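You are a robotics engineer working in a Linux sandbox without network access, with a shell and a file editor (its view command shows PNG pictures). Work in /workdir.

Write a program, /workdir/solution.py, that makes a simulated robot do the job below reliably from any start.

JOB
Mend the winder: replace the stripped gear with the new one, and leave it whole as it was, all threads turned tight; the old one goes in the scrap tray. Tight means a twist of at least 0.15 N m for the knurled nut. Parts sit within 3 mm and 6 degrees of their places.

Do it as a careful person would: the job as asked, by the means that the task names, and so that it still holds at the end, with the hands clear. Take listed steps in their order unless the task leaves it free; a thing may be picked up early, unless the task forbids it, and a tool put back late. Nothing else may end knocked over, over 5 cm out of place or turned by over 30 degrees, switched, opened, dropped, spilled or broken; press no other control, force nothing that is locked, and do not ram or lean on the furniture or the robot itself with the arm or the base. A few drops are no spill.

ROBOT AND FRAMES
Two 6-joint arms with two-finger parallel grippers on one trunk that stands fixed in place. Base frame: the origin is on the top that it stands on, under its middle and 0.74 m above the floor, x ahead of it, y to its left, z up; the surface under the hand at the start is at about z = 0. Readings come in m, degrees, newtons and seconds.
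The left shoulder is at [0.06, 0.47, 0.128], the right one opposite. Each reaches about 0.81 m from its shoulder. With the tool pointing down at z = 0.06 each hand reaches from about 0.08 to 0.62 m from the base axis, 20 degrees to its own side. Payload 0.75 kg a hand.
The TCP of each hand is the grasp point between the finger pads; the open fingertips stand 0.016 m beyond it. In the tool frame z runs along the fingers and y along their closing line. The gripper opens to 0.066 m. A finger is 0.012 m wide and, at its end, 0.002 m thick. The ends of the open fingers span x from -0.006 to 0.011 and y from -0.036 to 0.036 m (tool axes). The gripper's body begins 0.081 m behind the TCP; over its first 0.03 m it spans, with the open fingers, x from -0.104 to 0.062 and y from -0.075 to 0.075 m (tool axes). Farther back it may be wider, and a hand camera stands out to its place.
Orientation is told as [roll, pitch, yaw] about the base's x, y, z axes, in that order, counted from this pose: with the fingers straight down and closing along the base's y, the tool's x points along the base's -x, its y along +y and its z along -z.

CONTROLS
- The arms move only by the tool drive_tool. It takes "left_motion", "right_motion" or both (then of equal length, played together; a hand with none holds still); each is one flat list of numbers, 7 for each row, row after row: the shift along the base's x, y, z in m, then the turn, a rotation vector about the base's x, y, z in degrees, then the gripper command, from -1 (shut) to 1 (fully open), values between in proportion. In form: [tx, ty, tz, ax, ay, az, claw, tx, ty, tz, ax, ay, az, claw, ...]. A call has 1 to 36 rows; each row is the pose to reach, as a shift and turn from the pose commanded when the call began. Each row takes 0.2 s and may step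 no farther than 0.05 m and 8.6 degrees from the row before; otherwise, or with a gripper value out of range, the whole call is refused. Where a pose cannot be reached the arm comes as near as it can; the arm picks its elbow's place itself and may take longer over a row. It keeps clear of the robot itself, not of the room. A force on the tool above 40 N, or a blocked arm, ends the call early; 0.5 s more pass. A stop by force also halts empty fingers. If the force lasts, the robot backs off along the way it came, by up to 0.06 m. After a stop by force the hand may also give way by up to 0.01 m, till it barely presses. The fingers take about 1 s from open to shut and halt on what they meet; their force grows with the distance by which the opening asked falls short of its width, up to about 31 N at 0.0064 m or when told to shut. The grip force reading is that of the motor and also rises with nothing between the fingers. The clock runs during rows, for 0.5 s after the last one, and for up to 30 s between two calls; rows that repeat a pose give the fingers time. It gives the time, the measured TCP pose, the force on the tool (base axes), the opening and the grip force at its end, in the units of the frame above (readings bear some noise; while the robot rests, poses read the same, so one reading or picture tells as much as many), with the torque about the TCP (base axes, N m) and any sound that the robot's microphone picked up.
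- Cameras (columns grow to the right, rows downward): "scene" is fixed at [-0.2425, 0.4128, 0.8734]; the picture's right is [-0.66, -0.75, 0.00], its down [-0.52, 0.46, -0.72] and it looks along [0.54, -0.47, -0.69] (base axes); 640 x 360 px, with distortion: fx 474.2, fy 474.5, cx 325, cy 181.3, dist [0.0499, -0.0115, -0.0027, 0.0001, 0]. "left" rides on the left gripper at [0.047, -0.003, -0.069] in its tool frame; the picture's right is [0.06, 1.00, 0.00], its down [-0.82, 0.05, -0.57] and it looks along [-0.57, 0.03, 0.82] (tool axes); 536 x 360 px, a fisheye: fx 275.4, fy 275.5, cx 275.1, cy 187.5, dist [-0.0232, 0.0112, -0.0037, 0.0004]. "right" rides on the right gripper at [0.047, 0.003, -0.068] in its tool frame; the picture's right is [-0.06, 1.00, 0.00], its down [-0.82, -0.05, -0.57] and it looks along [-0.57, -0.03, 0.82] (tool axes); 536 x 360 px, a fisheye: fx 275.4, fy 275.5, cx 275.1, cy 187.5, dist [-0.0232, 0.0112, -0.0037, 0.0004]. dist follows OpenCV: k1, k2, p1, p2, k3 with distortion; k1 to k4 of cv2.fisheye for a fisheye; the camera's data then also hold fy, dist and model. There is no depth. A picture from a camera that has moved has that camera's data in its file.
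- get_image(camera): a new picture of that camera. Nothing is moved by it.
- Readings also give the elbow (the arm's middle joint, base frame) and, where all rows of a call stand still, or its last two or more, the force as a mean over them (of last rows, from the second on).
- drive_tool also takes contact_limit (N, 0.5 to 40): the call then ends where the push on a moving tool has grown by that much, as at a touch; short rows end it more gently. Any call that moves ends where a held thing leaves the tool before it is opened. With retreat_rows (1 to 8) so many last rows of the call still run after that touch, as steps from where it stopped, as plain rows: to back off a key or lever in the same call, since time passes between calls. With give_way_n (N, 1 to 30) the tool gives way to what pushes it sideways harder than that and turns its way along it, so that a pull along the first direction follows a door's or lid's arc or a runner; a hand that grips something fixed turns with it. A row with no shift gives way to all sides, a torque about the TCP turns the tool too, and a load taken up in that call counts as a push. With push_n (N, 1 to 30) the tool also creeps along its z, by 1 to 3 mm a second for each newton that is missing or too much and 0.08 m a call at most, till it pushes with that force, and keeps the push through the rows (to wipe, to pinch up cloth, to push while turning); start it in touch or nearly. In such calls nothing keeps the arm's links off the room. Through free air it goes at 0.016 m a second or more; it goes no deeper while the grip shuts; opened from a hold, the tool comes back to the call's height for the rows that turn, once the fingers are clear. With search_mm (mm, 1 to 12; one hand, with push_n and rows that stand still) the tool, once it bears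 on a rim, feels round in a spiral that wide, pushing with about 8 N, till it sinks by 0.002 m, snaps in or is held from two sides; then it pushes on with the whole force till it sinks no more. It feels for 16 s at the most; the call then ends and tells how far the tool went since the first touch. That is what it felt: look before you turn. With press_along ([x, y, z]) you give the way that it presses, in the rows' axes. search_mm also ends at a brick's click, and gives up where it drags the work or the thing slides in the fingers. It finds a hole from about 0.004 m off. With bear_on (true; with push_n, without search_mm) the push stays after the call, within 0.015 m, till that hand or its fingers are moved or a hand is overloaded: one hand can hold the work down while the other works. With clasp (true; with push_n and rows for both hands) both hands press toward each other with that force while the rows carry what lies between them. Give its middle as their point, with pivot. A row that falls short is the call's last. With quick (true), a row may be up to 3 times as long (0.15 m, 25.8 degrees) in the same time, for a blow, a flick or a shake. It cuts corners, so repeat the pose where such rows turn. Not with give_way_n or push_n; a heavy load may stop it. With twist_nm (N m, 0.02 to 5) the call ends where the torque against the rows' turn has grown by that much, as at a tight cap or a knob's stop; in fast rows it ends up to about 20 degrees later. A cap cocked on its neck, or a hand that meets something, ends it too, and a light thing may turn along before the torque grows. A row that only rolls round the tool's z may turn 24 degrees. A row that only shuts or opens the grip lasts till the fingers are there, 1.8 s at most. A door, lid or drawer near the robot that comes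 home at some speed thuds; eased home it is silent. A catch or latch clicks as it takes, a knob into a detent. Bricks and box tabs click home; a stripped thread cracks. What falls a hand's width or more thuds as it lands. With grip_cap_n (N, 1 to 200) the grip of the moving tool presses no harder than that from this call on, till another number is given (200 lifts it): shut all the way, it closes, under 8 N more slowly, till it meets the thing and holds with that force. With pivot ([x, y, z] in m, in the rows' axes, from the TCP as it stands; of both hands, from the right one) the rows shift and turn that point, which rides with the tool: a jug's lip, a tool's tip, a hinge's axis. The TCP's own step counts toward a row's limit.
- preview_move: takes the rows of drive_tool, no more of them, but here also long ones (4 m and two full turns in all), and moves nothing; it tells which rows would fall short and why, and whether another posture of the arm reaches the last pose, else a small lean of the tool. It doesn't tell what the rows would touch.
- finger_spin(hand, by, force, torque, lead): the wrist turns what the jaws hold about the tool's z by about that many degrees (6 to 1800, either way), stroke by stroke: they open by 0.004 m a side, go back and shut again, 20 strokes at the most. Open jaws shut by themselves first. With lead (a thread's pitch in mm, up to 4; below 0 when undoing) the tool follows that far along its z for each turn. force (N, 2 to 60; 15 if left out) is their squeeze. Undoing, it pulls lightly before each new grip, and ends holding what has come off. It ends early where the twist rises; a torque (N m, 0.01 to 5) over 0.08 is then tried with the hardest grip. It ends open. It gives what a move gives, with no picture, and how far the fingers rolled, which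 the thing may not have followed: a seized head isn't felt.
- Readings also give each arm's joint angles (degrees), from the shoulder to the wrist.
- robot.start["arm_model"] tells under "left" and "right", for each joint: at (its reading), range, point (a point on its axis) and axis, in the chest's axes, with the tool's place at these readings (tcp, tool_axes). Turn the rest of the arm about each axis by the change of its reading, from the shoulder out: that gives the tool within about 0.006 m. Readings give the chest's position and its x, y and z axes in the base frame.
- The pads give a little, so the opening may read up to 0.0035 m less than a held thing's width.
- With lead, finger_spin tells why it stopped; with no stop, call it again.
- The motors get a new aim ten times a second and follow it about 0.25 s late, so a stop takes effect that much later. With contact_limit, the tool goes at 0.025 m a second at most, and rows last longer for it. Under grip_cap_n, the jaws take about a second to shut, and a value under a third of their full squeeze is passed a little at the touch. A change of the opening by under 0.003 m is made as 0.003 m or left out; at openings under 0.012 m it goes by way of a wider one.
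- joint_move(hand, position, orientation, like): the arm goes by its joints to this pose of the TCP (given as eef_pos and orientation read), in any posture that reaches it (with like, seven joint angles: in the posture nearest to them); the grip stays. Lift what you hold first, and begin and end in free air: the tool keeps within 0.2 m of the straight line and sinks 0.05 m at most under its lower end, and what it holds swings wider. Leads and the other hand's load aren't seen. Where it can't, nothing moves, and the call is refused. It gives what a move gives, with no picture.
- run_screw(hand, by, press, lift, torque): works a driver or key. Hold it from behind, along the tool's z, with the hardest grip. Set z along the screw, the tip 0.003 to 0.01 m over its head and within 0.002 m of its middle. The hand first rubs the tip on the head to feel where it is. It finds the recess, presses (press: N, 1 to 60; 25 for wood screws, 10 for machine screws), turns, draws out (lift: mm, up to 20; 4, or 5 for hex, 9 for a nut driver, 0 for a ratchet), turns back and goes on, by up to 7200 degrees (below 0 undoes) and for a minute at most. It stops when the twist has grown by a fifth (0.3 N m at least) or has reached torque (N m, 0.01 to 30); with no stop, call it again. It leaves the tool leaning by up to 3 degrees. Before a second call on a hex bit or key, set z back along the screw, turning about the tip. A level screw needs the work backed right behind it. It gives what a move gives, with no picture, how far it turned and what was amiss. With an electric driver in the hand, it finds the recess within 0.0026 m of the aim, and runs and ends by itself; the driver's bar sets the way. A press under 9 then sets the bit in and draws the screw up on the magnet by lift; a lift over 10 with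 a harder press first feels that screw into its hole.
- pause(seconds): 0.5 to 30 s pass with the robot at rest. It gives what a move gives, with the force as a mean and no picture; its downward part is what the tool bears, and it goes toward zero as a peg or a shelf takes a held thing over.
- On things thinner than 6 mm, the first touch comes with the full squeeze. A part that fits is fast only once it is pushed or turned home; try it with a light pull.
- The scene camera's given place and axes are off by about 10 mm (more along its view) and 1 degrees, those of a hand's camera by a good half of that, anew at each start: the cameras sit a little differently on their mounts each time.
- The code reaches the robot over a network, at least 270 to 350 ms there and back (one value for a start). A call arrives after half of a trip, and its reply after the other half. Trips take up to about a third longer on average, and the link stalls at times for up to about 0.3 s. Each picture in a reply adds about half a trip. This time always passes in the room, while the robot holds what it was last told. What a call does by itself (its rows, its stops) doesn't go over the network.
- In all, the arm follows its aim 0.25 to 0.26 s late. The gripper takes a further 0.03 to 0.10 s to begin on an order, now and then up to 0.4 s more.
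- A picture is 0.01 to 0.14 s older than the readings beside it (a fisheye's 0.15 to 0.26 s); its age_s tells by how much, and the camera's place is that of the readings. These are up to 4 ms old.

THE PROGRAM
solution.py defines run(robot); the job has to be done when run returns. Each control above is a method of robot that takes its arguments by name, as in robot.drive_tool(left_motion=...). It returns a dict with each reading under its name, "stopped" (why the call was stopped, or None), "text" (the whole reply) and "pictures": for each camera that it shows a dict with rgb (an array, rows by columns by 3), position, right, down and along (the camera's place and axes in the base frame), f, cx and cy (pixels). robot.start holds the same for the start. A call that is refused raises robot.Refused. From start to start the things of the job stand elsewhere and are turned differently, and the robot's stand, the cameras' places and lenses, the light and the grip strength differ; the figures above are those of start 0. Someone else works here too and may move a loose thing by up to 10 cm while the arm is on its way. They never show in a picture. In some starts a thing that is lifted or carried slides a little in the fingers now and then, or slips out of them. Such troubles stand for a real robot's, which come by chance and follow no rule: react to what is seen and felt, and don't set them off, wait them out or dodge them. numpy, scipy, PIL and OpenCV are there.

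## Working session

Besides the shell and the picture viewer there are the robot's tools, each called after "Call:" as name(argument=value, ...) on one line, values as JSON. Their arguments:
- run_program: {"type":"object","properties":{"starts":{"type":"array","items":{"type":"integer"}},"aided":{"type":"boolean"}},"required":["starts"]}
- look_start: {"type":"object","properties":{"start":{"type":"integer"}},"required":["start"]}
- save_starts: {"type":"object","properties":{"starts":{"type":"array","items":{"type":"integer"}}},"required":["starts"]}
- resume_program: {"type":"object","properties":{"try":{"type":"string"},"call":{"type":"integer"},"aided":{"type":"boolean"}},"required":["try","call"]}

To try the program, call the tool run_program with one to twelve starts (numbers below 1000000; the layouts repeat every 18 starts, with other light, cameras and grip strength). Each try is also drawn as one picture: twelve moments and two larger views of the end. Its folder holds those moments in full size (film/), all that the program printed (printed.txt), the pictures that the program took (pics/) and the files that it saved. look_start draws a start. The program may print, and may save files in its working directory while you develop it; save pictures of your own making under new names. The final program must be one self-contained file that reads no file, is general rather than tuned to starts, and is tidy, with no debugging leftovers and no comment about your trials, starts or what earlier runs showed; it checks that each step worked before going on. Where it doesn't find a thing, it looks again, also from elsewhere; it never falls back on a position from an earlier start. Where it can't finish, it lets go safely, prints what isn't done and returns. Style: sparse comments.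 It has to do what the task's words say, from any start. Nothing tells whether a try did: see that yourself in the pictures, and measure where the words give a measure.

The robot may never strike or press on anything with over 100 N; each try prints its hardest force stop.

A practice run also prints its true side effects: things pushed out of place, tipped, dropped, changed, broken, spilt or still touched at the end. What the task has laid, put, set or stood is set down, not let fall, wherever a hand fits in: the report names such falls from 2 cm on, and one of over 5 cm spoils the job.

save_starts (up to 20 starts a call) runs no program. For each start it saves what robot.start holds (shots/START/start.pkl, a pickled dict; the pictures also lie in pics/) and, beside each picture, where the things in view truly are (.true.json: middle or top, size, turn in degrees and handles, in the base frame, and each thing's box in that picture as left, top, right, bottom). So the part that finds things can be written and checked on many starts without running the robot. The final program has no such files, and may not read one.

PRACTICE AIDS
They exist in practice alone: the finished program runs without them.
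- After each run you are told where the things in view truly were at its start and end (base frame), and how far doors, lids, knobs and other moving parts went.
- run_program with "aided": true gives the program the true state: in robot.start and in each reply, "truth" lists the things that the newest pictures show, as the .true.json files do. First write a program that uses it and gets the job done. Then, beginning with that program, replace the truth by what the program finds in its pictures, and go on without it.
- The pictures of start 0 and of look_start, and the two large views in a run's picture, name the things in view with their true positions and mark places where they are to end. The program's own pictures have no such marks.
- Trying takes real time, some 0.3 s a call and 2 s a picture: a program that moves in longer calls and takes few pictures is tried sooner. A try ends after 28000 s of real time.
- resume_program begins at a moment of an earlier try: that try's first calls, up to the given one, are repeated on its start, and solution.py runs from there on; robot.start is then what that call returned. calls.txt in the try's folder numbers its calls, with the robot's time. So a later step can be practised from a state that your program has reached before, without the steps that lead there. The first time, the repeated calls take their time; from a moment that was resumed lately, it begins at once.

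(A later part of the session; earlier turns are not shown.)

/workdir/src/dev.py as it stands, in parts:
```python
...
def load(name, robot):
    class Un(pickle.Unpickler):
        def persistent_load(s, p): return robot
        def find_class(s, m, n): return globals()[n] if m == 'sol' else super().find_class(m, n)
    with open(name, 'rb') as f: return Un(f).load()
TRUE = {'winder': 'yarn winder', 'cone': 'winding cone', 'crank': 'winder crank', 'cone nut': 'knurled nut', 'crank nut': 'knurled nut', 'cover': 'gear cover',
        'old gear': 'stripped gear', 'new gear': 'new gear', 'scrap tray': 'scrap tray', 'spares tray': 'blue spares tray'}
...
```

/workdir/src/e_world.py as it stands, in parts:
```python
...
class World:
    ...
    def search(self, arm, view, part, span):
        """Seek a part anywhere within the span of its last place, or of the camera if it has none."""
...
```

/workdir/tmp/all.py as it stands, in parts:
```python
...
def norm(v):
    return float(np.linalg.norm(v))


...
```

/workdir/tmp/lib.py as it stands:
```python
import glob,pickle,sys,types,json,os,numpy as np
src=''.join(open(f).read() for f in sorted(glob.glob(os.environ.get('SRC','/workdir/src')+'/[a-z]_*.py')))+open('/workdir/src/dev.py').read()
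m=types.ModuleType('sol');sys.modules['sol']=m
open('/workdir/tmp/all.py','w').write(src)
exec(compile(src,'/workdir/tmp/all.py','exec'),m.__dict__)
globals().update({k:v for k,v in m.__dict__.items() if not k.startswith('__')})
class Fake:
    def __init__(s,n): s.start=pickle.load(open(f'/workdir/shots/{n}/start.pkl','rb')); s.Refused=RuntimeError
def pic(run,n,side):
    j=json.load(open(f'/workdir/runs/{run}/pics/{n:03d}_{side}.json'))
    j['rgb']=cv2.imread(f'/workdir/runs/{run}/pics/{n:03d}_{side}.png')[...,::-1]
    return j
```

```bash
cd /workdir; export PYTHONPATH=$PYTHONPATH:tmp; cat > tmp/moved.py <<'E'
from lib import *
N=0
for run in sorted(r for r in os.listdir('/workdir/runs') if r[:3] in sys.argv[1:]):
    if not os.path.exists(f'runs/{run}/log.pkl'): continue
    log=load(f'runs/{run}/log.pkl',None);last={};N+=1;hands=[]
    for n,name,k,r in log:
        for s in('left','right'):
            if s+'_eef_pos' in r: hands.append((n,np.array(r[s+'_eef_pos']),r[s+'_finger_gap']))
        if name!='get_image':continue
        ts=[t for t in r.get('truth') or [] if 'yaw' in t and t['name'] in set(TRUE.values())]
        for t in ts:
            c=np.array(t['centre']);key=t['name']
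            olds=last.setdefault(key,[])
            if key=='knurled nut' and len(olds)<2 and all(norm(o[1]-c)>.02 for o in olds): olds.append((n,c));continue
            if not olds: olds.append((n,c));continue
            j=min(range(len(olds)),key=lambda j:norm(olds[j][1]-c));n0,c0=olds[j];olds[j]=(n,c)
            if norm(c-c0)>.02 and abs(c[2]-c0[2])<.003 and c[2]<.06 and c0[2]<.06:
                near=min([norm(p-c0) for m,p,g in hands if n0<=m<=n] or [9])
                sd=lambda c:min(np.hypot(c[0]-.06,abs(c[1])-.47),9)*1000
                print(run,n,key,c0[:2]*1000,c[:2]*1000,'d%.0f'%(norm(c-c0)*1000),'s %.0f>%.0f t %.0f>%.0f'%(sd(c0),sd(c),norm(c0[:2])*1000,norm(c[:2])*1000),'hand %.0f'%(near*1000))
print(N)
E
python tmp/moved.py 012 013 014 015 016 017 018 019 020 022 2>&1 | grep -v "yarn winder" | cut -c1-150
```

```text
012_start10 99 knurled nut [ 401. -194.] [ 398. -115.] d79 s 439>490 t 445>414 hand 89
012_start10 99 knurled nut [ 398. -115.] [ 401. -194.] d79 s 490>439 t 414>445 hand 9000
012_start10 101 knurled nut [ 401. -194.] [ 398. -115.] d79 s 439>490 t 445>414 hand 257
012_start10 101 knurled nut [ 398. -115.] [ 401. -194.] d79 s 490>439 t 414>445 hand 9000
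012_start10 103 knurled nut [ 401. -194.] [ 398. -115.] d79 s 439>490 t 445>414 hand 240
012_start10 103 knurled nut [ 398. -115.] [ 401. -194.] d79 s 490>439 t 414>445 hand 9000
012_start10 105 knurled nut [ 401. -194.] [ 398. -115.] d79 s 439>490 t 445>414 hand 240
012_start10 105 knurled nut [ 398. -115.] [ 401. -194.] d79 s 490>439 t 414>445 hand 9000
012_start10 107 knurled nut [ 401. -194.] [ 398. -115.] d79 s 439>490 t 445>414 hand 242
012_start10 107 knurled nut [ 398. -115.] [ 401. -194.] d79 s 490>439 t 414>445 hand 9000
012_start10 109 knurled nut [ 401. -194.] [ 398. -115.] d79 s 439>490 t 445>414 hand 245
012_start10 109 knurled nut [ 398. -115.] [ 401. -194.] d79 s 490>439 t 414>445 hand 9000
012_start10 111 knurled nut [ 401. -194.] [ 398. -115.] d79 s 439>490 t 445>414 hand 252
012_start10 111 knurled nut [ 398. -115.] [ 401. -194.] d79 s 490>439 t 414>445 hand 9000
012_start10 113 knurled nut [ 401. -194.] [ 398. -115.] d79 s 439>490 t 445>414 hand 283
012_start10 113 knurled nut [ 398. -115.] [ 401. -194.] d79 s 490>439 t 414>445 hand 9000
012_start10 118 knurled nut [ 401. -194.] [ 398. -115.] d79 s 439>490 t 445>414 hand 284
012_start10 118 knurled nut [ 398. -115.] [ 401. -194.] d79 s 490>439 t 414>445 hand 9000
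012_start10 120 knurled nut [ 401. -194.] [ 398. -115.] d79 s 439>490 t 445>414 hand 258
012_start10 120 knurled nut [ 398. -115.] [ 401. -194.] d79 s 490>439 t 414>445 hand 9000
012_start10 122 knurled nut [ 401. -194.] [ 398. -115.] d79 s 439>490 t 445>414 hand 246
012_start10 122 knurled nut [ 398. -115.] [ 401. -194.] d79 s 490>439 t 414>445 hand 9000
012_start10 124 knurled nut [ 401. -194.] [ 398. -115.] d79 s 439>490 t 445>414 hand 226
012_start10 124 knurled nut [ 398. -115.] [ 401. -194.] d79 s 490>439 t 414>445 hand 9000
012_start10 126 knurled nut [ 401. -194.] [ 398. -115.] d79 s 439>490 t 445>414 hand 243
012_start10 126 knurled nut [ 398. -115.] [ 401. -194.] d79 s 490>439 t 414>445 hand 9000
012_start10 128 knurled nut [ 401. -194.] [ 398. -115.] d79 s 439>490 t 445>414 hand 279
012_start10 128 knurled nut [ 398. -115.] [ 401. -194.] d79 s 490>439 t 414>445 hand 9000
012_start10 130 knurled nut [ 401. -194.] [ 398. -115.] d79 s 439>490 t 445>414 hand 277
012_start10 130 knurled nut [ 398. -115.] [ 401. -194.] d79 s 490>439 t 414>445 hand 9000
012_start10 132 knurled nut [ 401. -194.] [ 398. -115.] d79 s 439>490 t 445>414 hand 247
012_start10 132 knurled nut [ 398. -115.] [ 401. -194.] d79 s 490>439 t 414>445 hand 9000
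012_start10 134 knurled nut [ 401. -194.] [ 398. -115.] d79 s 439>490 t 445>414 hand 227
012_start10 134 knurled nut [ 398. -115.] [ 401. -194.] d79 s 490>439 t 414>445 hand 9000
012_start28 107 knurled nut [ 400. -191.] [ 399. -114.] d77 s 440>492 t 443>415 hand 87
012_start28 107 knurled nut [ 399. -114.] [ 400. -191.] d77 s 492>440 t 415>443 hand 9000
012_start28 109 knurled nut [ 400. -191.] [ 399. -114.] d77 s 440>492 t 443>415 hand 252
012_start28 109 knurled nut [ 399. -114.] [ 400. -191.] d77 s 492>440 t 415>443 hand 9000
012_start28 111 knurled nut [ 400. -191.] [ 399. -114.] d77 s 440>492 t 443>415 hand 241
012_start28 111 knurled nut [ 399. -114.] [ 400. -191.] d77 s 492>440 t 415>443 hand 9000
012_start28 118 knurled nut [ 400. -191.] [ 399. -114.] d77 s 440>492 t 443>415 hand 236
012_start28 118 knurled nut [ 399. -114.] [ 400. -191.] d77 s 492>440 t 415>443 hand 9000
012_start28 120 knurled nut [ 400. -191.] [ 399. -114.] d77 s 440>492 t 443>415 hand 239
012_start28 120 knurled nut [ 399. -114.] [ 400. -191.] d77 s 492>440 t 415>443 hand 9000
012_start28 122 knurled nut [ 400. -191.] [ 399. -114.] d77 s 440>492 t 443>415 hand 243
012_start28 122 knurled nut [ 399. -114.] [ 400. -191.] d77 s 492>440 t 415>443 hand 9000
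012_start28 124 knurled nut [ 400. -191.] [ 399. -114.] d77 s 440>492 t 443>415 hand 250
012_start28 124 knurled nut [ 399. -114.] [ 400. -191.] d77 s 492>440 t 415>443 hand 9000
012_start28 126 knurled nut [ 400. -191.] [ 399. -114.] d77 s 440>492 t 443>415 hand 283
012_start28 126 knurled nut [ 399. -114.] [ 400. -191.] d77 s 492>440 t 415>443 hand 9000
012_start28 131 knurled nut [ 400. -191.] [ 399. -114.] d77 s 440>492 t 443>415 hand 282
012_start28 131 knurled nut [ 399. -114.] [ 400. -191.] d77 s 492>440 t 415>443 hand 9000
012_start28 133 knurled nut [ 400. -191.] [ 399. -114.] d77 s 440>492 t 443>415 hand 254
012_start28 133 knurled nut [ 399. -114.] [ 400. -191.] d77 s 492>440 t 415>443 hand 9000
012_start28 135 knurled nut [ 400. -191.] [ 399. -114.] d77 s 440>492 t 443>415 hand 245
012_start28 135 knurled nut [ 399. -114.] [ 400. -191.] d77 s 492>440 t 415>443 hand 9000
012_start28 137 knurled nut [ 400. -191.] [ 399. -114.] d77 s 440>492 t 443>415 hand 222
012_start28 137 knurled nut [ 399. -114.] [ 400. -191.] d77 s 492>440 t 415>443 hand 9000
012_start28 139 knurled nut [ 400. -191.] [ 399. -114.] d77 s 440>492 t 443>415 hand 242
012_start28 139 knurled nut [ 399. -114.] [ 400. -191.] d77 s 492>440 t 415>443 hand 9000
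012_start28 141 knurled nut [ 400. -191.] [ 399. -114.] d77 s 440>492 t 443>415 hand 280
012_start28 141 knurled nut [ 399. -114.] [ 400. -191.] d77 s 492>440 t 415>443 hand 9000
012_start28 143 knurled nut [ 400. -191.] [ 399. -114.] d77 s 440>492 t 443>415 hand 275
012_start28 143 knurled nut [ 399. -114.] [ 400. -191.] d77 s 492>440 t 415>443 hand 9000
012_start28 145 knurled nut [ 400. -191.] [ 399. -114.] d77 s 440>492 t 443>415 hand 245
012_start28 145 knurled nut [ 399. -114.] [ 400. -191.] d77 s 492>440 t 415>443 hand 9000
012_start28 147 knurled nut [ 400. -191.] [ 399. -114.] d77 s 440>492 t 443>415 hand 227
012_start28 147 knurled nut [ 399. -114.] [ 400. -191.] d77 s 492>440 t 415>443 hand 9000
012_start46 108 knurled nut [ 395. -190.] [ 396. -116.] d74 s 437>488 t 438>413 hand 84
012_start46 108 knurled nut [ 396. -116.] [ 395. -190.] d74 s 488>437 t 413>438 hand 9000
012_start46 110 knurled nut [ 395. -190.] [ 396. -116.] d74 s 437>488 t 438>413 hand 251
012_start46 110 knurled nut [ 396. -116.] [ 395. -190.] d74 s 488>437 t 413>438 hand 9000
012_start46 112 knurled nut [ 395. -190.] [ 396. -116.] d74 s 437>488 t 438>413 hand 231
012_start46 112 knurled nut [ 396. -116.] [ 395. -190.] d74 s 488>437 t 413>438 hand 9000
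012_start46 114 knurled nut [ 395. -190.] [ 396. -116.] d74 s 437>488 t 438>413 hand 232
012_start46 114 knurled nut [ 396. -116.] [ 395. -190.] d74 s 488>437 t 413>438 hand 9000
012_start46 116 knurled nut [ 395. -190.] [ 396. -116.] d74 s 437>488 t 438>413 hand 233
012_start46 116 knurled nut [ 396. -116.] [ 395. -190.] d74 s 488>437 t 413>438 hand 9000
012_start46 118 knurled nut [ 395. -190.] [ 396. -116.] d74 s 437>488 t 438>413 hand 237
012_start46 118 knurled nut [ 396. -116.] [ 395. -190.] d74 s 488>437 t 413>438 hand 9000
012_start46 120 knurled nut [ 395. -190.] [ 396. -116.] d74 s 437>488 t 438>413 hand 244
012_start46 120 knurled nut [ 396. -116.] [ 395. -190.] d74 s 488>437 t 413>438 hand 9000
012_start46 122 knurled nut [ 395. -190.] [ 396. -116.] d74 s 437>488 t 438>413 hand 283
012_start46 122 knurled nut [ 396. -116.] [ 395. -190.] d74 s 488>437 t 413>438 hand 9000
012_start46 127 knurled nut [ 395. -190.] [ 396. -116.] d74 s 437>488 t 438>413 hand 283
012_start46 127 knurled nut [ 396. -116.] [ 395. -190.] d74 s 488>437 t 413>438 hand 9000
012_start46 129 knurled nut [ 395. -190.] [ 396. -116.] d74 s 437>488 t 438>413 hand 252
012_start46 129 knurled nut [ 396. -116.] [ 395. -190.] d74 s 488>437 t 413>438 hand 9000
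012_start46 131 knurled nut [ 395. -190.] [ 396. -116.] d74 s 437>488 t 438>413 hand 236
012_start46 131 knurled nut [ 396. -116.] [ 395. -190.] d74 s 488>437 t 413>438 hand 9000
012_start46 133 knurled nut [ 395. -190.] [ 396. -116.] d74 s 437>488 t 438>413 hand 219
012_start46 133 knurled nut [ 396. -116.] [ 395. -190.] d74 s 488>437 t 413>438 hand 9000
012_start46 135 knurled nut [ 395. -190.] [ 396. -116.] d74 s 437>488 t 438>413 hand 237
012_start46 135 knurled nut [ 396. -116.] [ 395. -190.] d74 s 488>437 t 413>438 hand 9000
012_start46 137 knurled nut [ 395. -190.] [ 396. -116.] d74 s 437>488 t 438>413 hand 268
012_start46 137 knurled nut [ 396. -116.] [ 395. -190.] d74 s 488>437 t 413>438 hand 9000
012_start46 139 knurled nut [ 395. -190.] [ 396. -116.] d74 s 437>488 t 438>413 hand 270
012_start46 139 knurled nut [ 396. -116.] [ 395. -190.] d74 s 488>437 t 413>438 hand 9000
012_start46 141 knurled nut [ 395. -190.] [ 396. -116.] d74 s 437>488 t 438>413 hand 235
012_start46 141 knurled nut [ 396. -116.] [ 395. -190.] d74 s 488>437 t 413>438 hand 9000
012_start46 143 knurled nut [ 395. -190.] [ 396. -116.] d74 s 437>488 t 438>413 hand 221
012_start46 143 knurled nut [ 396. -116.] [ 395. -190.] d74 s 488>437 t 413>438 hand 9000
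014_start18 134 knurled nut [ 136. -286.] [ 341. -495.] d293 s 199>282 t 317>601 hand 290
014_start18 134 knurled nut [ 341. -495.] [ 136. -286.] d293 s 282>199 t 601>317 hand 9000
014_start18 136 knurled nut [ 136. -286.] [ 341. -495.] d293 s 199>282 t 317>601 hand 236
014_start18 136 knurled nut [ 341. -495.] [ 136. -286.] d293 s 282>199 t 601>317 hand 9000
014_start18 138 knurled nut [ 136. -286.] [ 341. -495.] d293 s 199>282 t 317>601 hand 234
014_start18 138 knurled nut [ 341. -495.] [ 136. -286.] d293 s 282>199 t 601>317 hand 9000
014_start18 143 knurled nut [ 136. -286.] [ 341. -495.] d293 s 199>282 t 317>601 hand 228
014_start18 143 knurled nut [ 341. -495.] [ 136. -286.] d293 s 282>199 t 601>317 hand 9000
014_start18 145 knurled nut [ 136. -286.] [ 341. -495.] d293 s 199>282 t 317>601 hand 246
014_start18 145 knurled nut [ 341. -495.] [ 136. -286.] d293 s 282>199 t 601>317 hand 9000
014_start18 147 knurled nut [ 136. -286.] [ 341. -495.] d293 s 199>282 t 317>601 hand 327
014_start18 147 knurled nut [ 341. -495.] [ 136. -286.] d293 s 282>199 t 601>317 hand 9000
014_start18 154 knurled nut [ 136. -286.] [ 341. -495.] d293 s 199>282 t 317>601 hand 328
014_start18 154 knurled nut [ 341. -495.] [ 136. -286.] d293 s 282>199 t 601>317 hand 9000
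014_start18 156 knurled nut [ 136. -286.] [ 341. -495.] d293 s 199>282 t 317>601 hand 233
014_start18 156 knurled nut [ 341. -495.] [ 136. -286.] d293 s 282>199 t 601>317 hand 9000
014_start18 158 knurled nut [ 136. -286.] [ 341. -495.] d293 s 199>282 t 317>601 hand 221
014_start18 158 knurled nut [ 341. -495.] [ 136. -286.] d293 s 282>199 t 601>317 hand 9000
014_start18 163 knurled nut [ 136. -286.] [ 341. -495.] d293 s 199>282 t 317>601 hand 221
014_start18 163 knurled nut [ 341. -495.] [ 136. -286.] d293 s 282>199 t 601>317 hand 9000
014_start18 165 knurled nut [ 136. -286.] [ 341. -495.] d293 s 199>282 t 317>601 hand 237
014_start18 165 knurled nut [ 341. -495.] [ 136. -286.] d293 s 282>199 t 601>317 hand 9000
014_start18 167 knurled nut [ 136. -286.] [ 341. -495.] d293 s 199>282 t 317>601 hand 177
014_start18 167 knurled nut [ 341. -495.] [ 136. -286.] d293 s 282>199 t 601>317 hand 9000
014_start18 169 knurled nut [ 136. -286.] [ 341. -495.] d293 s 199>282 t 317>601 hand 162
014_start18 169 knurled nut [ 341. -495.] [ 136. -286.] d293 s 282>199 t 601>317 hand 9000
014_start18 175 knurled nut [ 136. -286.] [ 341. -495.] d293 s 199>282 t 317>601 hand 159
014_start18 175 knurled nut [ 341. -495.] [ 136. -286.] d293 s 282>199 t 601>317 hand 9000
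014_start18 178 knurled nut [ 136. -286.] [ 341. -495.] d293 s 199>282 t 317>601 hand 173
014_start18 178 knurled nut [ 341. -495.] [ 136. -286.] d293 s 282>199 t 601>317 hand 9000
014_start18 180 knurled nut [ 136. -286.] [ 341. -495.] d293 s 199>282 t 317>601 hand 403
014_start18 180 knurled nut [ 341. -495.] [ 136. -286.] d293 s 282>199 t 601>317 hand 9000
014_start18 182 knurled nut [ 136. -286.] [ 341. -495.] d293 s 199>282 t 317>601 hand 407
014_start18 182 knurled nut [ 341. -495.] [ 136. -286.] d293 s 282>199 t 601>317 hand 9000
014_start18 190 new gear [311. 140.] [290. 111.] d36 s 415>426 t 341>311 hand 53
014_start18 190 knurled nut [ 136. -286.] [ 341. -495.] d293 s 199>282 t 317>601 hand 317
014_start18 190 knurled nut [ 341. -495.] [ 136. -286.] d293 s 282>199 t 601>317 hand 9000
014_start18 190 blue spares tray [311. 140.] [289. 111.] d36 s 415>426 t 341>310 hand 56
014_start19 246 knurled nut [135. 182.] [170. 270.] d95 s 298>228 t 227>319 hand 41
014_start19 359 knurled nut [240. 107.] [209. -84.] d194 s 405>414 t 263>225 hand 9000
014_start19 363 knurled nut [209. -84.] [240. 107.] d194 s 414>405 t 225>263 hand 13
014_start19 363 knurled nut [240. 107.] [209. -84.] d194 s 405>414 t 263>225 hand 9000
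014_start19 367 knurled nut [209. -84.] [240. 107.] d194 s 414>405 t 225>263 hand 14
014_start19 367 knurled nut [240. 107.] [209. -84.] d194 s 405>414 t 263>225 hand 9000
014_start19 372 knurled nut [209. -84.] [240. 107.] d194 s 414>405 t 225>263 hand 10
014_start19 372 knurled nut [240. 107.] [209. -84.] d194 s 405>414 t 263>225 hand 9000
014_start19 375 knurled nut [209. -84.] [240. 107.] d194 s 414>405 t 225>263 hand 12
014_start19 375 knurled nut [240. 107.] [209. -84.] d193 s 405>414 t 263>225 hand 9000
014_start19 379 knurled nut [209. -84.] [240. 108.] d194 s 414>404 t 225>263 hand 13
014_start19 379 knurled nut [240. 108.] [209. -84.] d194 s 404>414 t 263>225 hand 9000
014_start19 386 knurled nut [209. -84.] [240. 108.] d194 s 414>404 t 225>263 hand 13
014_start19 386 knurled nut [240. 108.] [209. -84.] d194 s 404>414 t 263>225 hand 9000
014_start19 388 knurled nut [209. -84.] [240. 108.] d194 s 414>404 t 225>263 hand 301
014_start19 388 knurled nut [240. 108.] [209. -84.] d194 s 404>414 t 263>225 hand 9000
014_start19 393 knurled nut [209. -84.] [240. 108.] d194 s 414>404 t 225>263 hand 299
014_start19 393 knurled nut [240. 108.] [209. -84.] d194 s 404>414 t 263>225 hand 9000
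014_start19 395 knurled nut [209. -84.] [240. 108.] d194 s 414>404 t 225>263 hand 299
014_start19 395 knurled nut [240. 108.] [209. -84.] d194 s 404>414 t 263>225 hand 9000
014_start19 397 knurled nut [209. -84.] [240. 108.] d194 s 414>404 t 225>263 hand 155
014_start19 397 knurled nut [240. 108.] [209. -84.] d194 s 404>414 t 263>225 hand 9000
014_start19 399 knurled nut [209. -84.] [240. 108.] d194 s 414>404 t 225>263 hand 148
014_start19 399 knurled nut [240. 108.] [209. -84.] d194 s 404>414 t 263>225 hand 9000
014_start19 402 knurled nut [209. -84.] [240. 108.] d194 s 414>404 t 225>263 hand 149
014_start19 402 knurled nut [240. 108.] [209. -84.] d194 s 404>414 t 263>225 hand 9000
014_start19 406 knurled nut [209. -84.] [240. 108.] d194 s 414>404 t 225>263 hand 150
014_start19 406 knurled nut [240. 108.] [209. -84.] d194 s 404>414 t 263>225 hand 9000
014_start19 425 knurled nut [209. -84.] [240. 107.] d193 s 414>405 t 225>263 hand 135
< truncated lines 170-1863 >
...tart169 57 knurled nut [ 291. -152.] [ 280. -125.] d29 s 393>409 t 328>307 hand 89
022_start169 346 knurled nut [393.  29.] [ 265. -116.] d193 s 553>409 t 394>289 hand 9000
022_start169 349 knurled nut [ 265. -116.] [393.  29.] d193 s 409>553 t 289>394 hand 16
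022_start169 349 knurled nut [393.  29.] [ 265. -116.] d193 s 553>409 t 394>289 hand 9000
022_start169 352 knurled nut [ 265. -116.] [393.  29.] d193 s 409>553 t 289>394 hand 16
022_start169 352 knurled nut [393.  29.] [ 265. -116.] d193 s 553>409 t 394>289 hand 9000
022_start169 356 knurled nut [ 265. -116.] [393.  29.] d193 s 409>553 t 289>394 hand 15
022_start169 356 knurled nut [393.  29.] [ 265. -116.] d193 s 553>409 t 394>289 hand 9000
022_start169 360 knurled nut [ 265. -116.] [393.  29.] d193 s 409>553 t 289>394 hand 16
022_start169 360 knurled nut [393.  29.] [ 265. -116.] d193 s 553>409 t 394>289 hand 9000
022_start169 363 knurled nut [ 265. -116.] [393.  29.] d193 s 409>553 t 289>394 hand 96
022_start169 363 knurled nut [393.  29.] [ 265. -116.] d193 s 553>409 t 394>289 hand 9000
022_start169 365 knurled nut [ 265. -116.] [393.  29.] d193 s 409>553 t 289>394 hand 88
022_start169 365 knurled nut [393.  29.] [ 265. -116.] d193 s 553>409 t 394>289 hand 9000
022_start169 373 new gear [323. -60.] [343. -86.] d33 s 487>477 t 329>354 hand 38
022_start169 373 gear cover [329. -43.] [349. -69.] d33 s 505>494 t 332>356 hand 19
022_start169 373 knurled nut [ 265. -116.] [409.   5.] d188 s 409>581 t 289>409 hand 84
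022_start169 373 knurled nut [409.   5.] [ 287. -145.] d193 s 581>396 t 409>322 hand 9000
022_start169 376 knurled nut [ 287. -145.] [409.   5.] d193 s 396>581 t 322>409 hand 106
022_start169 376 knurled nut [409.   5.] [ 287. -145.] d193 s 581>396 t 409>322 hand 9000
022_start169 378 knurled nut [ 287. -145.] [409.   5.] d193 s 396>581 t 322>409 hand 178
022_start169 378 knurled nut [409.   5.] [ 287. -145.] d193 s 581>396 t 409>322 hand 9000
022_start169 381 knurled nut [ 287. -145.] [409.   5.] d193 s 396>581 t 322>409 hand 178
022_start169 381 knurled nut [409.   5.] [ 287. -145.] d193 s 581>396 t 409>322 hand 9000
022_start169 383 knurled nut [ 287. -145.] [409.   5.] d193 s 396>581 t 322>409 hand 175
022_start169 383 knurled nut [409.   5.] [ 287. -145.] d193 s 581>396 t 409>322 hand 9000
022_start169 385 knurled nut [ 287. -145.] [409.   5.] d193 s 396>581 t 322>409 hand 143
022_start169 385 knurled nut [409.   5.] [ 287. -145.] d193 s 581>396 t 409>322 hand 9000
022_start169 387 knurled nut [ 287. -145.] [409.   5.] d193 s 396>581 t 322>409 hand 139
022_start169 387 knurled nut [409.   5.] [ 287. -145.] d193 s 581>396 t 409>322 hand 9000
022_start169 397 knurled nut [ 287. -145.] [409.   5.] d193 s 396>581 t 322>409 hand 136
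022_start169 397 knurled nut [409.   5.] [ 287. -145.] d193 s 581>396 t 409>322 hand 9000
022_start169 399 knurled nut [ 287. -145.] [409.   5.] d193 s 396>581 t 322>409 hand 151
022_start169 399 knurled nut [409.   5.] [ 287. -145.] d193 s 581>396 t 409>322 hand 9000
022_start169 401 knurled nut [ 287. -145.] [409.   5.] d193 s 396>581 t 322>409 hand 132
022_start169 401 knurled nut [409.   5.] [ 287. -145.] d193 s 581>396 t 409>322 hand 9000
022_start169 404 knurled nut [ 287. -145.] [409.   5.] d193 s 396>581 t 322>409 hand 131
022_start169 404 knurled nut [409.   5.] [ 287. -145.] d193 s 581>396 t 409>322 hand 9000
022_start169 406 knurled nut [ 287. -145.] [409.   5.] d193 s 396>581 t 322>409 hand 134
022_start169 406 knurled nut [409.   5.] [ 287. -145.] d193 s 581>396 t 409>322 hand 9000
022_start169 408 knurled nut [ 287. -145.] [409.   5.] d193 s 396>581 t 322>409 hand 107
022_start169 408 knurled nut [409.   5.] [ 287. -145.] d193 s 581>396 t 409>322 hand 9000
022_start169 410 knurled nut [ 287. -145.] [409.   5.] d193 s 396>581 t 322>409 hand 98
022_start169 410 knurled nut [409.   5.] [ 287. -145.] d193 s 581>396 t 409>322 hand 9000
022_start169 420 knurled nut [ 287. -145.] [409.   6.] d194 s 396>581 t 322>409 hand 86
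022_start169 420 knurled nut [409.   6.] [ 287. -145.] d194 s 581>396 t 409>322 hand 9000
022_start84 325 knurled nut [420. -67.] [ 229. -100.] d194 s 540>407 t 425>250 hand 9000
022_start84 328 knurled nut [ 229. -100.] [420. -67.] d194 s 407>540 t 250>425 hand 17
022_start84 328 knurled nut [420. -67.] [ 229. -100.] d194 s 540>407 t 425>250 hand 9000
022_start84 331 knurled nut [ 229. -100.] [420. -67.] d194 s 407>540 t 250>425 hand 18
022_start84 331 knurled nut [420. -67.] [ 229. -100.] d194 s 540>407 t 425>250 hand 9000
022_start84 335 knurled nut [ 229. -100.] [420. -67.] d194 s 407>540 t 250>425 hand 15
022_start84 335 knurled nut [420. -67.] [ 229. -100.] d194 s 540>407 t 425>250 hand 9000
022_start84 339 knurled nut [ 229. -100.] [420. -67.] d194 s 407>540 t 250>425 hand 13
022_start84 339 knurled nut [420. -67.] [ 229. -104.] d195 s 540>403 t 425>252 hand 9000
022_start84 341 knurled nut [ 229. -104.] [420. -67.] d195 s 403>540 t 252>425 hand 295
022_start84 341 knurled nut [420. -67.] [ 229. -104.] d195 s 540>403 t 425>252 hand 9000
022_start84 343 knurled nut [ 229. -104.] [420. -67.] d195 s 403>540 t 252>425 hand 293
022_start84 343 knurled nut [420. -67.] [ 229. -104.] d195 s 540>403 t 425>252 hand 9000
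022_start84 346 knurled nut [ 229. -104.] [420. -67.] d195 s 403>540 t 252>425 hand 293
022_start84 346 knurled nut [420. -67.] [ 229. -104.] d195 s 540>403 t 425>252 hand 9000
022_start84 348 knurled nut [ 229. -104.] [420. -67.] d195 s 403>540 t 252>425 hand 291
022_start84 348 knurled nut [420. -67.] [ 229. -104.] d195 s 540>403 t 425>252 hand 9000
022_start84 350 knurled nut [ 229. -104.] [420. -67.] d195 s 403>540 t 252>425 hand 145
022_start84 350 knurled nut [420. -67.] [ 229. -104.] d195 s 540>403 t 425>252 hand 9000
022_start84 352 knurled nut [ 229. -104.] [420. -67.] d195 s 403>540 t 252>425 hand 144
022_start84 352 knurled nut [420. -67.] [ 229. -104.] d195 s 540>403 t 425>252 hand 9000
022_start84 361 knurled nut [ 229. -104.] [420. -67.] d195 s 403>540 t 252>425 hand 138
022_start84 361 knurled nut [420. -67.] [ 229. -104.] d195 s 540>403 t 425>252 hand 9000
022_start84 363 knurled nut [ 229. -104.] [420. -67.] d195 s 403>540 t 252>425 hand 127
022_start84 363 knurled nut [420. -67.] [ 229. -104.] d195 s 540>403 t 425>252 hand 9000
022_start84 365 knurled nut [ 229. -104.] [420. -67.] d195 s 403>540 t 252>425 hand 105
022_start84 365 knurled nut [420. -67.] [ 229. -104.] d195 s 540>403 t 425>252 hand 9000
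022_start84 368 knurled nut [ 229. -104.] [420. -67.] d195 s 403>540 t 252>425 hand 107
022_start84 368 knurled nut [420. -67.] [ 229. -104.] d195 s 540>403 t 425>252 hand 9000
022_start84 370 knurled nut [ 229. -104.] [420. -67.] d195 s 403>540 t 252>425 hand 110
022_start84 370 knurled nut [420. -67.] [ 229. -104.] d195 s 540>403 t 425>252 hand 9000
022_start84 372 knurled nut [ 229. -104.] [420. -67.] d195 s 403>540 t 252>425 hand 107
022_start84 372 knurled nut [420. -67.] [ 229. -104.] d195 s 540>403 t 425>252 hand 9000
022_start84 374 knurled nut [ 229. -104.] [420. -67.] d195 s 403>540 t 252>425 hand 98
022_start84 374 knurled nut [420. -67.] [ 229. -104.] d195 s 540>403 t 425>252 hand 9000
022_start84 385 knurled nut [ 229. -104.] [420. -67.] d195 s 403>540 t 252>425 hand 84
022_start84 385 knurled nut [420. -67.] [ 229. -103.] d194 s 540>404 t 425>251 hand 9000
022_start86 225 knurled nut [417. 139.] [436. 201.] d65 s 487>462 t 440>480 hand 44
022_start88 118 knurled nut [  94. -237.] [ 256. -207.] d165 s 235>328 t 255>329 hand 166
022_start88 118 knurled nut [ 256. -207.] [  94. -237.] d165 s 328>235 t 329>255 hand 9000
022_start88 121 knurled nut [  94. -237.] [ 256. -207.] d165 s 235>328 t 255>329 hand 229
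022_start88 121 knurled nut [ 256. -207.] [  94. -237.] d165 s 328>235 t 329>255 hand 9000
022_start88 123 knurled nut [  94. -237.] [ 256. -207.] d165 s 235>328 t 255>329 hand 235
022_start88 123 knurled nut [ 256. -207.] [  94. -237.] d165 s 328>235 t 329>255 hand 9000
022_start88 126 knurled nut [  94. -237.] [ 256. -207.] d165 s 235>328 t 255>329 hand 237
022_start88 126 knurled nut [ 256. -207.] [  94. -237.] d165 s 328>235 t 329>255 hand 9000
022_start88 128 knurled nut [  94. -237.] [ 256. -207.] d165 s 235>328 t 255>329 hand 252
022_start88 128 knurled nut [ 256. -207.] [  94. -237.] d165 s 328>235 t 329>255 hand 9000
022_start88 130 knurled nut [  94. -237.] [ 256. -207.] d165 s 235>328 t 255>329 hand 312
022_start88 130 knurled nut [ 256. -207.] [  94. -237.] d165 s 328>235 t 329>255 hand 9000
022_start88 136 knurled nut [  94. -237.] [ 256. -207.] d165 s 235>328 t 255>329 hand 309
022_start88 136 knurled nut [ 256. -207.] [  94. -237.] d165 s 328>235 t 329>255 hand 9000
022_start88 138 knurled nut [  94. -237.] [ 256. -207.] d165 s 235>328 t 255>329 hand 234
022_start88 138 knurled nut [ 256. -207.] [  94. -237.] d165 s 328>235 t 329>255 hand 9000
022_start88 140 knurled nut [  94. -237.] [ 256. -207.] d165 s 235>328 t 255>329 hand 224
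022_start88 140 knurled nut [ 256. -207.] [  94. -237.] d165 s 328>235 t 329>255 hand 9000
022_start88 142 knurled nut [  94. -237.] [ 256. -207.] d165 s 235>328 t 255>329 hand 223
022_start88 142 knurled nut [ 256. -207.] [  94. -237.] d165 s 328>235 t 329>255 hand 9000
022_start88 144 knurled nut [  94. -237.] [ 256. -207.] d165 s 235>328 t 255>329 hand 240
022_start88 144 knurled nut [ 256. -207.] [  94. -237.] d165 s 328>235 t 329>255 hand 9000
022_start88 146 knurled nut [  94. -237.] [ 256. -207.] d165 s 235>328 t 255>329 hand 207
022_start88 146 knurled nut [ 256. -207.] [  94. -237.] d165 s 328>235 t 329>255 hand 9000
022_start88 148 knurled nut [  94. -237.] [ 256. -207.] d165 s 235>328 t 255>329 hand 200
022_start88 148 knurled nut [ 256. -207.] [  94. -237.] d165 s 328>235 t 329>255 hand 9000
022_start88 154 knurled nut [  94. -237.] [ 256. -207.] d165 s 235>328 t 255>329 hand 196
022_start88 154 knurled nut [ 256. -207.] [  94. -237.] d165 s 328>235 t 329>255 hand 9000
022_start88 158 new gear [314. 205.] [337. 225.] d30 s 367>370 t 375>405 hand 39
022_start88 158 knurled nut [  94. -237.] [ 256. -207.] d165 s 235>328 t 255>329 hand 207
022_start88 158 knurled nut [ 256. -207.] [  94. -237.] d165 s 328>235 t 329>255 hand 9000
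022_start88 160 knurled nut [  94. -237.] [ 256. -207.] d165 s 235>328 t 255>329 hand 400
022_start88 160 knurled nut [ 256. -207.] [  94. -237.] d165 s 328>235 t 329>255 hand 9000
022_start88 162 knurled nut [  94. -237.] [ 256. -207.] d165 s 235>328 t 255>329 hand 400
022_start88 162 knurled nut [ 256. -207.] [  94. -237.] d165 s 328>235 t 329>255 hand 9000
022_start88 165 knurled nut [  94. -237.] [ 256. -207.] d165 s 235>328 t 255>329 hand 400
022_start88 165 knurled nut [ 256. -207.] [  94. -237.] d165 s 328>235 t 329>255 hand 9000
022_start88 167 knurled nut [  94. -237.] [ 256. -207.] d165 s 235>328 t 255>329 hand 400
022_start88 167 knurled nut [ 256. -207.] [  94. -237.] d165 s 328>235 t 329>255 hand 9000
022_start88 169 knurled nut [  94. -237.] [ 256. -207.] d165 s 235>328 t 255>329 hand 280
022_start88 169 knurled nut [ 256. -207.] [  94. -237.] d165 s 328>235 t 329>255 hand 9000
022_start88 171 knurled nut [  94. -237.] [ 256. -207.] d165 s 235>328 t 255>329 hand 241
022_start88 171 knurled nut [ 256. -207.] [  94. -237.] d165 s 328>235 t 329>255 hand 9000
022_start88 173 knurled nut [  94. -237.] [ 256. -207.] d165 s 235>328 t 255>329 hand 236
022_start88 173 knurled nut [ 256. -207.] [  94. -237.] d165 s 328>235 t 329>255 hand 9000
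022_start88 175 knurled nut [  94. -237.] [ 256. -207.] d165 s 235>328 t 255>329 hand 238
022_start88 175 knurled nut [ 256. -207.] [  94. -237.] d165 s 328>235 t 329>255 hand 9000
022_start88 179 knurled nut [  94. -237.] [ 256. -207.] d165 s 235>328 t 255>329 hand 229
022_start88 179 knurled nut [ 256. -207.] [  94. -237.] d165 s 328>235 t 329>255 hand 9000
022_start88 183 knurled nut [  94. -237.] [ 256. -207.] d165 s 235>328 t 255>329 hand 228
022_start88 183 knurled nut [ 256. -207.] [  94. -237.] d165 s 328>235 t 329>255 hand 9000
022_start88 186 knurled nut [  94. -237.] [ 256. -207.] d165 s 235>328 t 255>329 hand 224
022_start88 186 knurled nut [ 256. -207.] [  94. -237.] d165 s 328>235 t 329>255 hand 9000
022_start88 192 knurled nut [  94. -237.] [ 256. -207.] d165 s 235>328 t 255>329 hand 221
022_start88 192 knurled nut [ 256. -207.] [  94. -237.] d165 s 328>235 t 329>255 hand 9000
022_start88 195 knurled nut [  94. -237.] [ 256. -207.] d165 s 235>328 t 255>329 hand 221
022_start88 195 knurled nut [ 256. -207.] [  94. -237.] d165 s 328>235 t 329>255 hand 9000
022_start88 199 knurled nut [  94. -237.] [ 256. -207.] d165 s 235>328 t 255>329 hand 238
022_start88 199 knurled nut [ 256. -207.] [  94. -237.] d165 s 328>235 t 329>255 hand 9000
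022_start88 201 knurled nut [  94. -237.] [ 256. -207.] d165 s 235>328 t 255>329 hand 304
022_start88 201 knurled nut [ 256. -207.] [  94. -237.] d165 s 328>235 t 329>255 hand 9000
022_start88 203 knurled nut [  94. -237.] [ 256. -207.] d165 s 235>328 t 255>329 hand 304
022_start88 203 knurled nut [ 256. -207.] [  94. -237.] d165 s 328>235 t 329>255 hand 9000
022_start88 205 knurled nut [  94. -237.] [ 256. -207.] d165 s 235>328 t 255>329 hand 304
022_start88 205 knurled nut [ 256. -207.] [  94. -237.] d165 s 328>235 t 329>255 hand 9000
022_start88 207 knurled nut [  94. -237.] [ 256. -207.] d165 s 235>328 t 255>329 hand 252
022_start88 207 knurled nut [ 256. -207.] [  94. -237.] d165 s 328>235 t 329>255 hand 9000
022_start88 209 knurled nut [  94. -237.] [ 256. -207.] d165 s 235>328 t 255>329 hand 247
022_start88 209 knurled nut [ 256. -207.] [  94. -237.] d165 s 328>235 t 329>255 hand 9000
022_start88 212 knurled nut [  94. -237.] [ 256. -207.] d165 s 235>328 t 255>329 hand 244
022_start88 212 knurled nut [ 256. -207.] [  94. -237.] d165 s 328>235 t 329>255 hand 9000
022_start88 216 knurled nut [  94. -237.] [ 256. -207.] d165 s 235>328 t 255>329 hand 241
022_start88 216 knurled nut [ 256. -207.] [  94. -237.] d165 s 328>235 t 329>255 hand 9000
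022_start88 221 knurled nut [  94. -237.] [ 256. -207.] d165 s 235>328 t 255>329 hand 237
022_start88 221 knurled nut [ 256. -207.] [  94. -237.] d165 s 328>235 t 329>255 hand 9000
022_start88 224 knurled nut [  94. -237.] [ 256. -207.] d165 s 235>328 t 255>329 hand 237
022_start88 224 knurled nut [ 256. -207.] [  94. -237.] d165 s 328>235 t 329>255 hand 9000
022_start88 227 knurled nut [  94. -237.] [ 256. -207.] d165 s 235>328 t 255>329 hand 174
022_start88 227 knurled nut [ 256. -207.] [  94. -237.] d165 s 328>235 t 329>255 hand 9000
022_start88 229 knurled nut [  94. -237.] [ 256. -207.] d165 s 235>328 t 255>329 hand 165
022_start88 229 knurled nut [ 256. -207.] [  94. -237.] d165 s 328>235 t 329>255 hand 9000
022_start88 231 knurled nut [  94. -237.] [ 257. -208.] d166 s 235>328 t 255>331 hand 165
022_start88 231 knurled nut [ 257. -208.] [  94. -237.] d166 s 328>235 t 331>255 hand 9000
105
```

```bash
cd /workdir; export PYTHONPATH=$PYTHONPATH:tmp; python tmp/moved.py 012 013 014 015 016 017 018 019 020 022 > tmp/moved.txt 2>&1; python - <<'E' | head -40
import re
L=[l.strip() for l in open('/workdir/tmp/moved.txt')]
bad={(l.split()[0],l.split()[1]) for l in L if 'hand 9000' in l or 'yarn winder' in l}
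for l in L:
    m=re.search(r' d(\d+) .*hand (\d+)',l)
    if m and 20<int(m[1])<110 and (tuple(l.split()[:2]) not in bad or 'nut' not in l and 'winder [' not in l and int(m[2])>38) and 'tray' not in l and int(m[2])>25: print(re.sub(r' +',' ',l.replace('_start',' ')))
E
```

```text
014 18 190 new gear [311. 140.] [290. 111.] d36 s 415>426 t 341>311 hand 53
014 19 246 knurled nut [135. 182.] [170. 270.] d95 s 298>228 t 227>319 hand 41
014 26 297 new gear [151. -86.] [ 140. -187.] d102 s 395>294 t 174>234 hand 93
014 26 297 gear cover [146. -69.] [ 133. -172.] d104 s 410>307 t 161>217 hand 99
014 26 297 stripped gear [ 245. -336.] [ 255. -358.] d24 s 228>225 t 416>440 hand 205
014 26 302 new gear [ 140. -187.] [ 142. -165.] d22 s 294>316 t 234>218 hand 52
016 30 71 new gear [255. 85.] [226. 4.] d86 s 432>495 t 269>226 hand 84
017 36 84 winding cone [ 180. -224.] [ 153. -288.] d69 s 274>204 t 287>326 hand 108
017 43 454 knurled nut [ 136. -182.] [ 90. -240.] d74 s 298>232 t 227>256 hand 40
018 44 209 knurled nut [ 447. -161.] [ 542. -159.] d95 s 495>574 t 475>565 hand 42
018 49 257 knurled nut [ 400. -132.] [ 311. -170.] d97 s 479>391 t 421>354 hand 39
018 50 439 knurled nut [416. 118.] [430. 206.] d89 s 501>455 t 432>477 hand 45
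018 61 212 gear cover [ 444. -416.] [ 456. -389.] d30 s 388>404 t 608>599 hand 46
019 68 227 knurled nut [413. 121.] [439. 63.] d64 s 496>556 t 430>443 hand 43
019 79 132 gear cover [349. -72.] [338. -36.] d38 s 492>515 t 356>340 hand 205
020 74 217 knurled nut [152. 96.] [73. 58.] d88 s 385>412 t 180>93 hand 37
020 75 206 gear cover [ 164. -134.] [ 125. -167.] d51 s 352>310 t 212>209 hand 48
020 93 190 gear cover [ 165. -177.] [ 83. -202.] d86 s 311>269 t 242>218 hand 48
022 115 302 knurled nut [ 165. -286.] [ 128. -350.] d74 s 212>138 t 330>373 hand 38
022 133 172 new gear [282. 178.] [300. 154.] d30 s 367>397 t 333>337 hand 44
022 86 225 knurled nut [417. 139.] [436. 201.] d65 s 487>462 t 440>480 hand 44
022 88 158 new gear [314. 205.] [337. 225.] d30 s 367>370 t 375>405 hand 39
```

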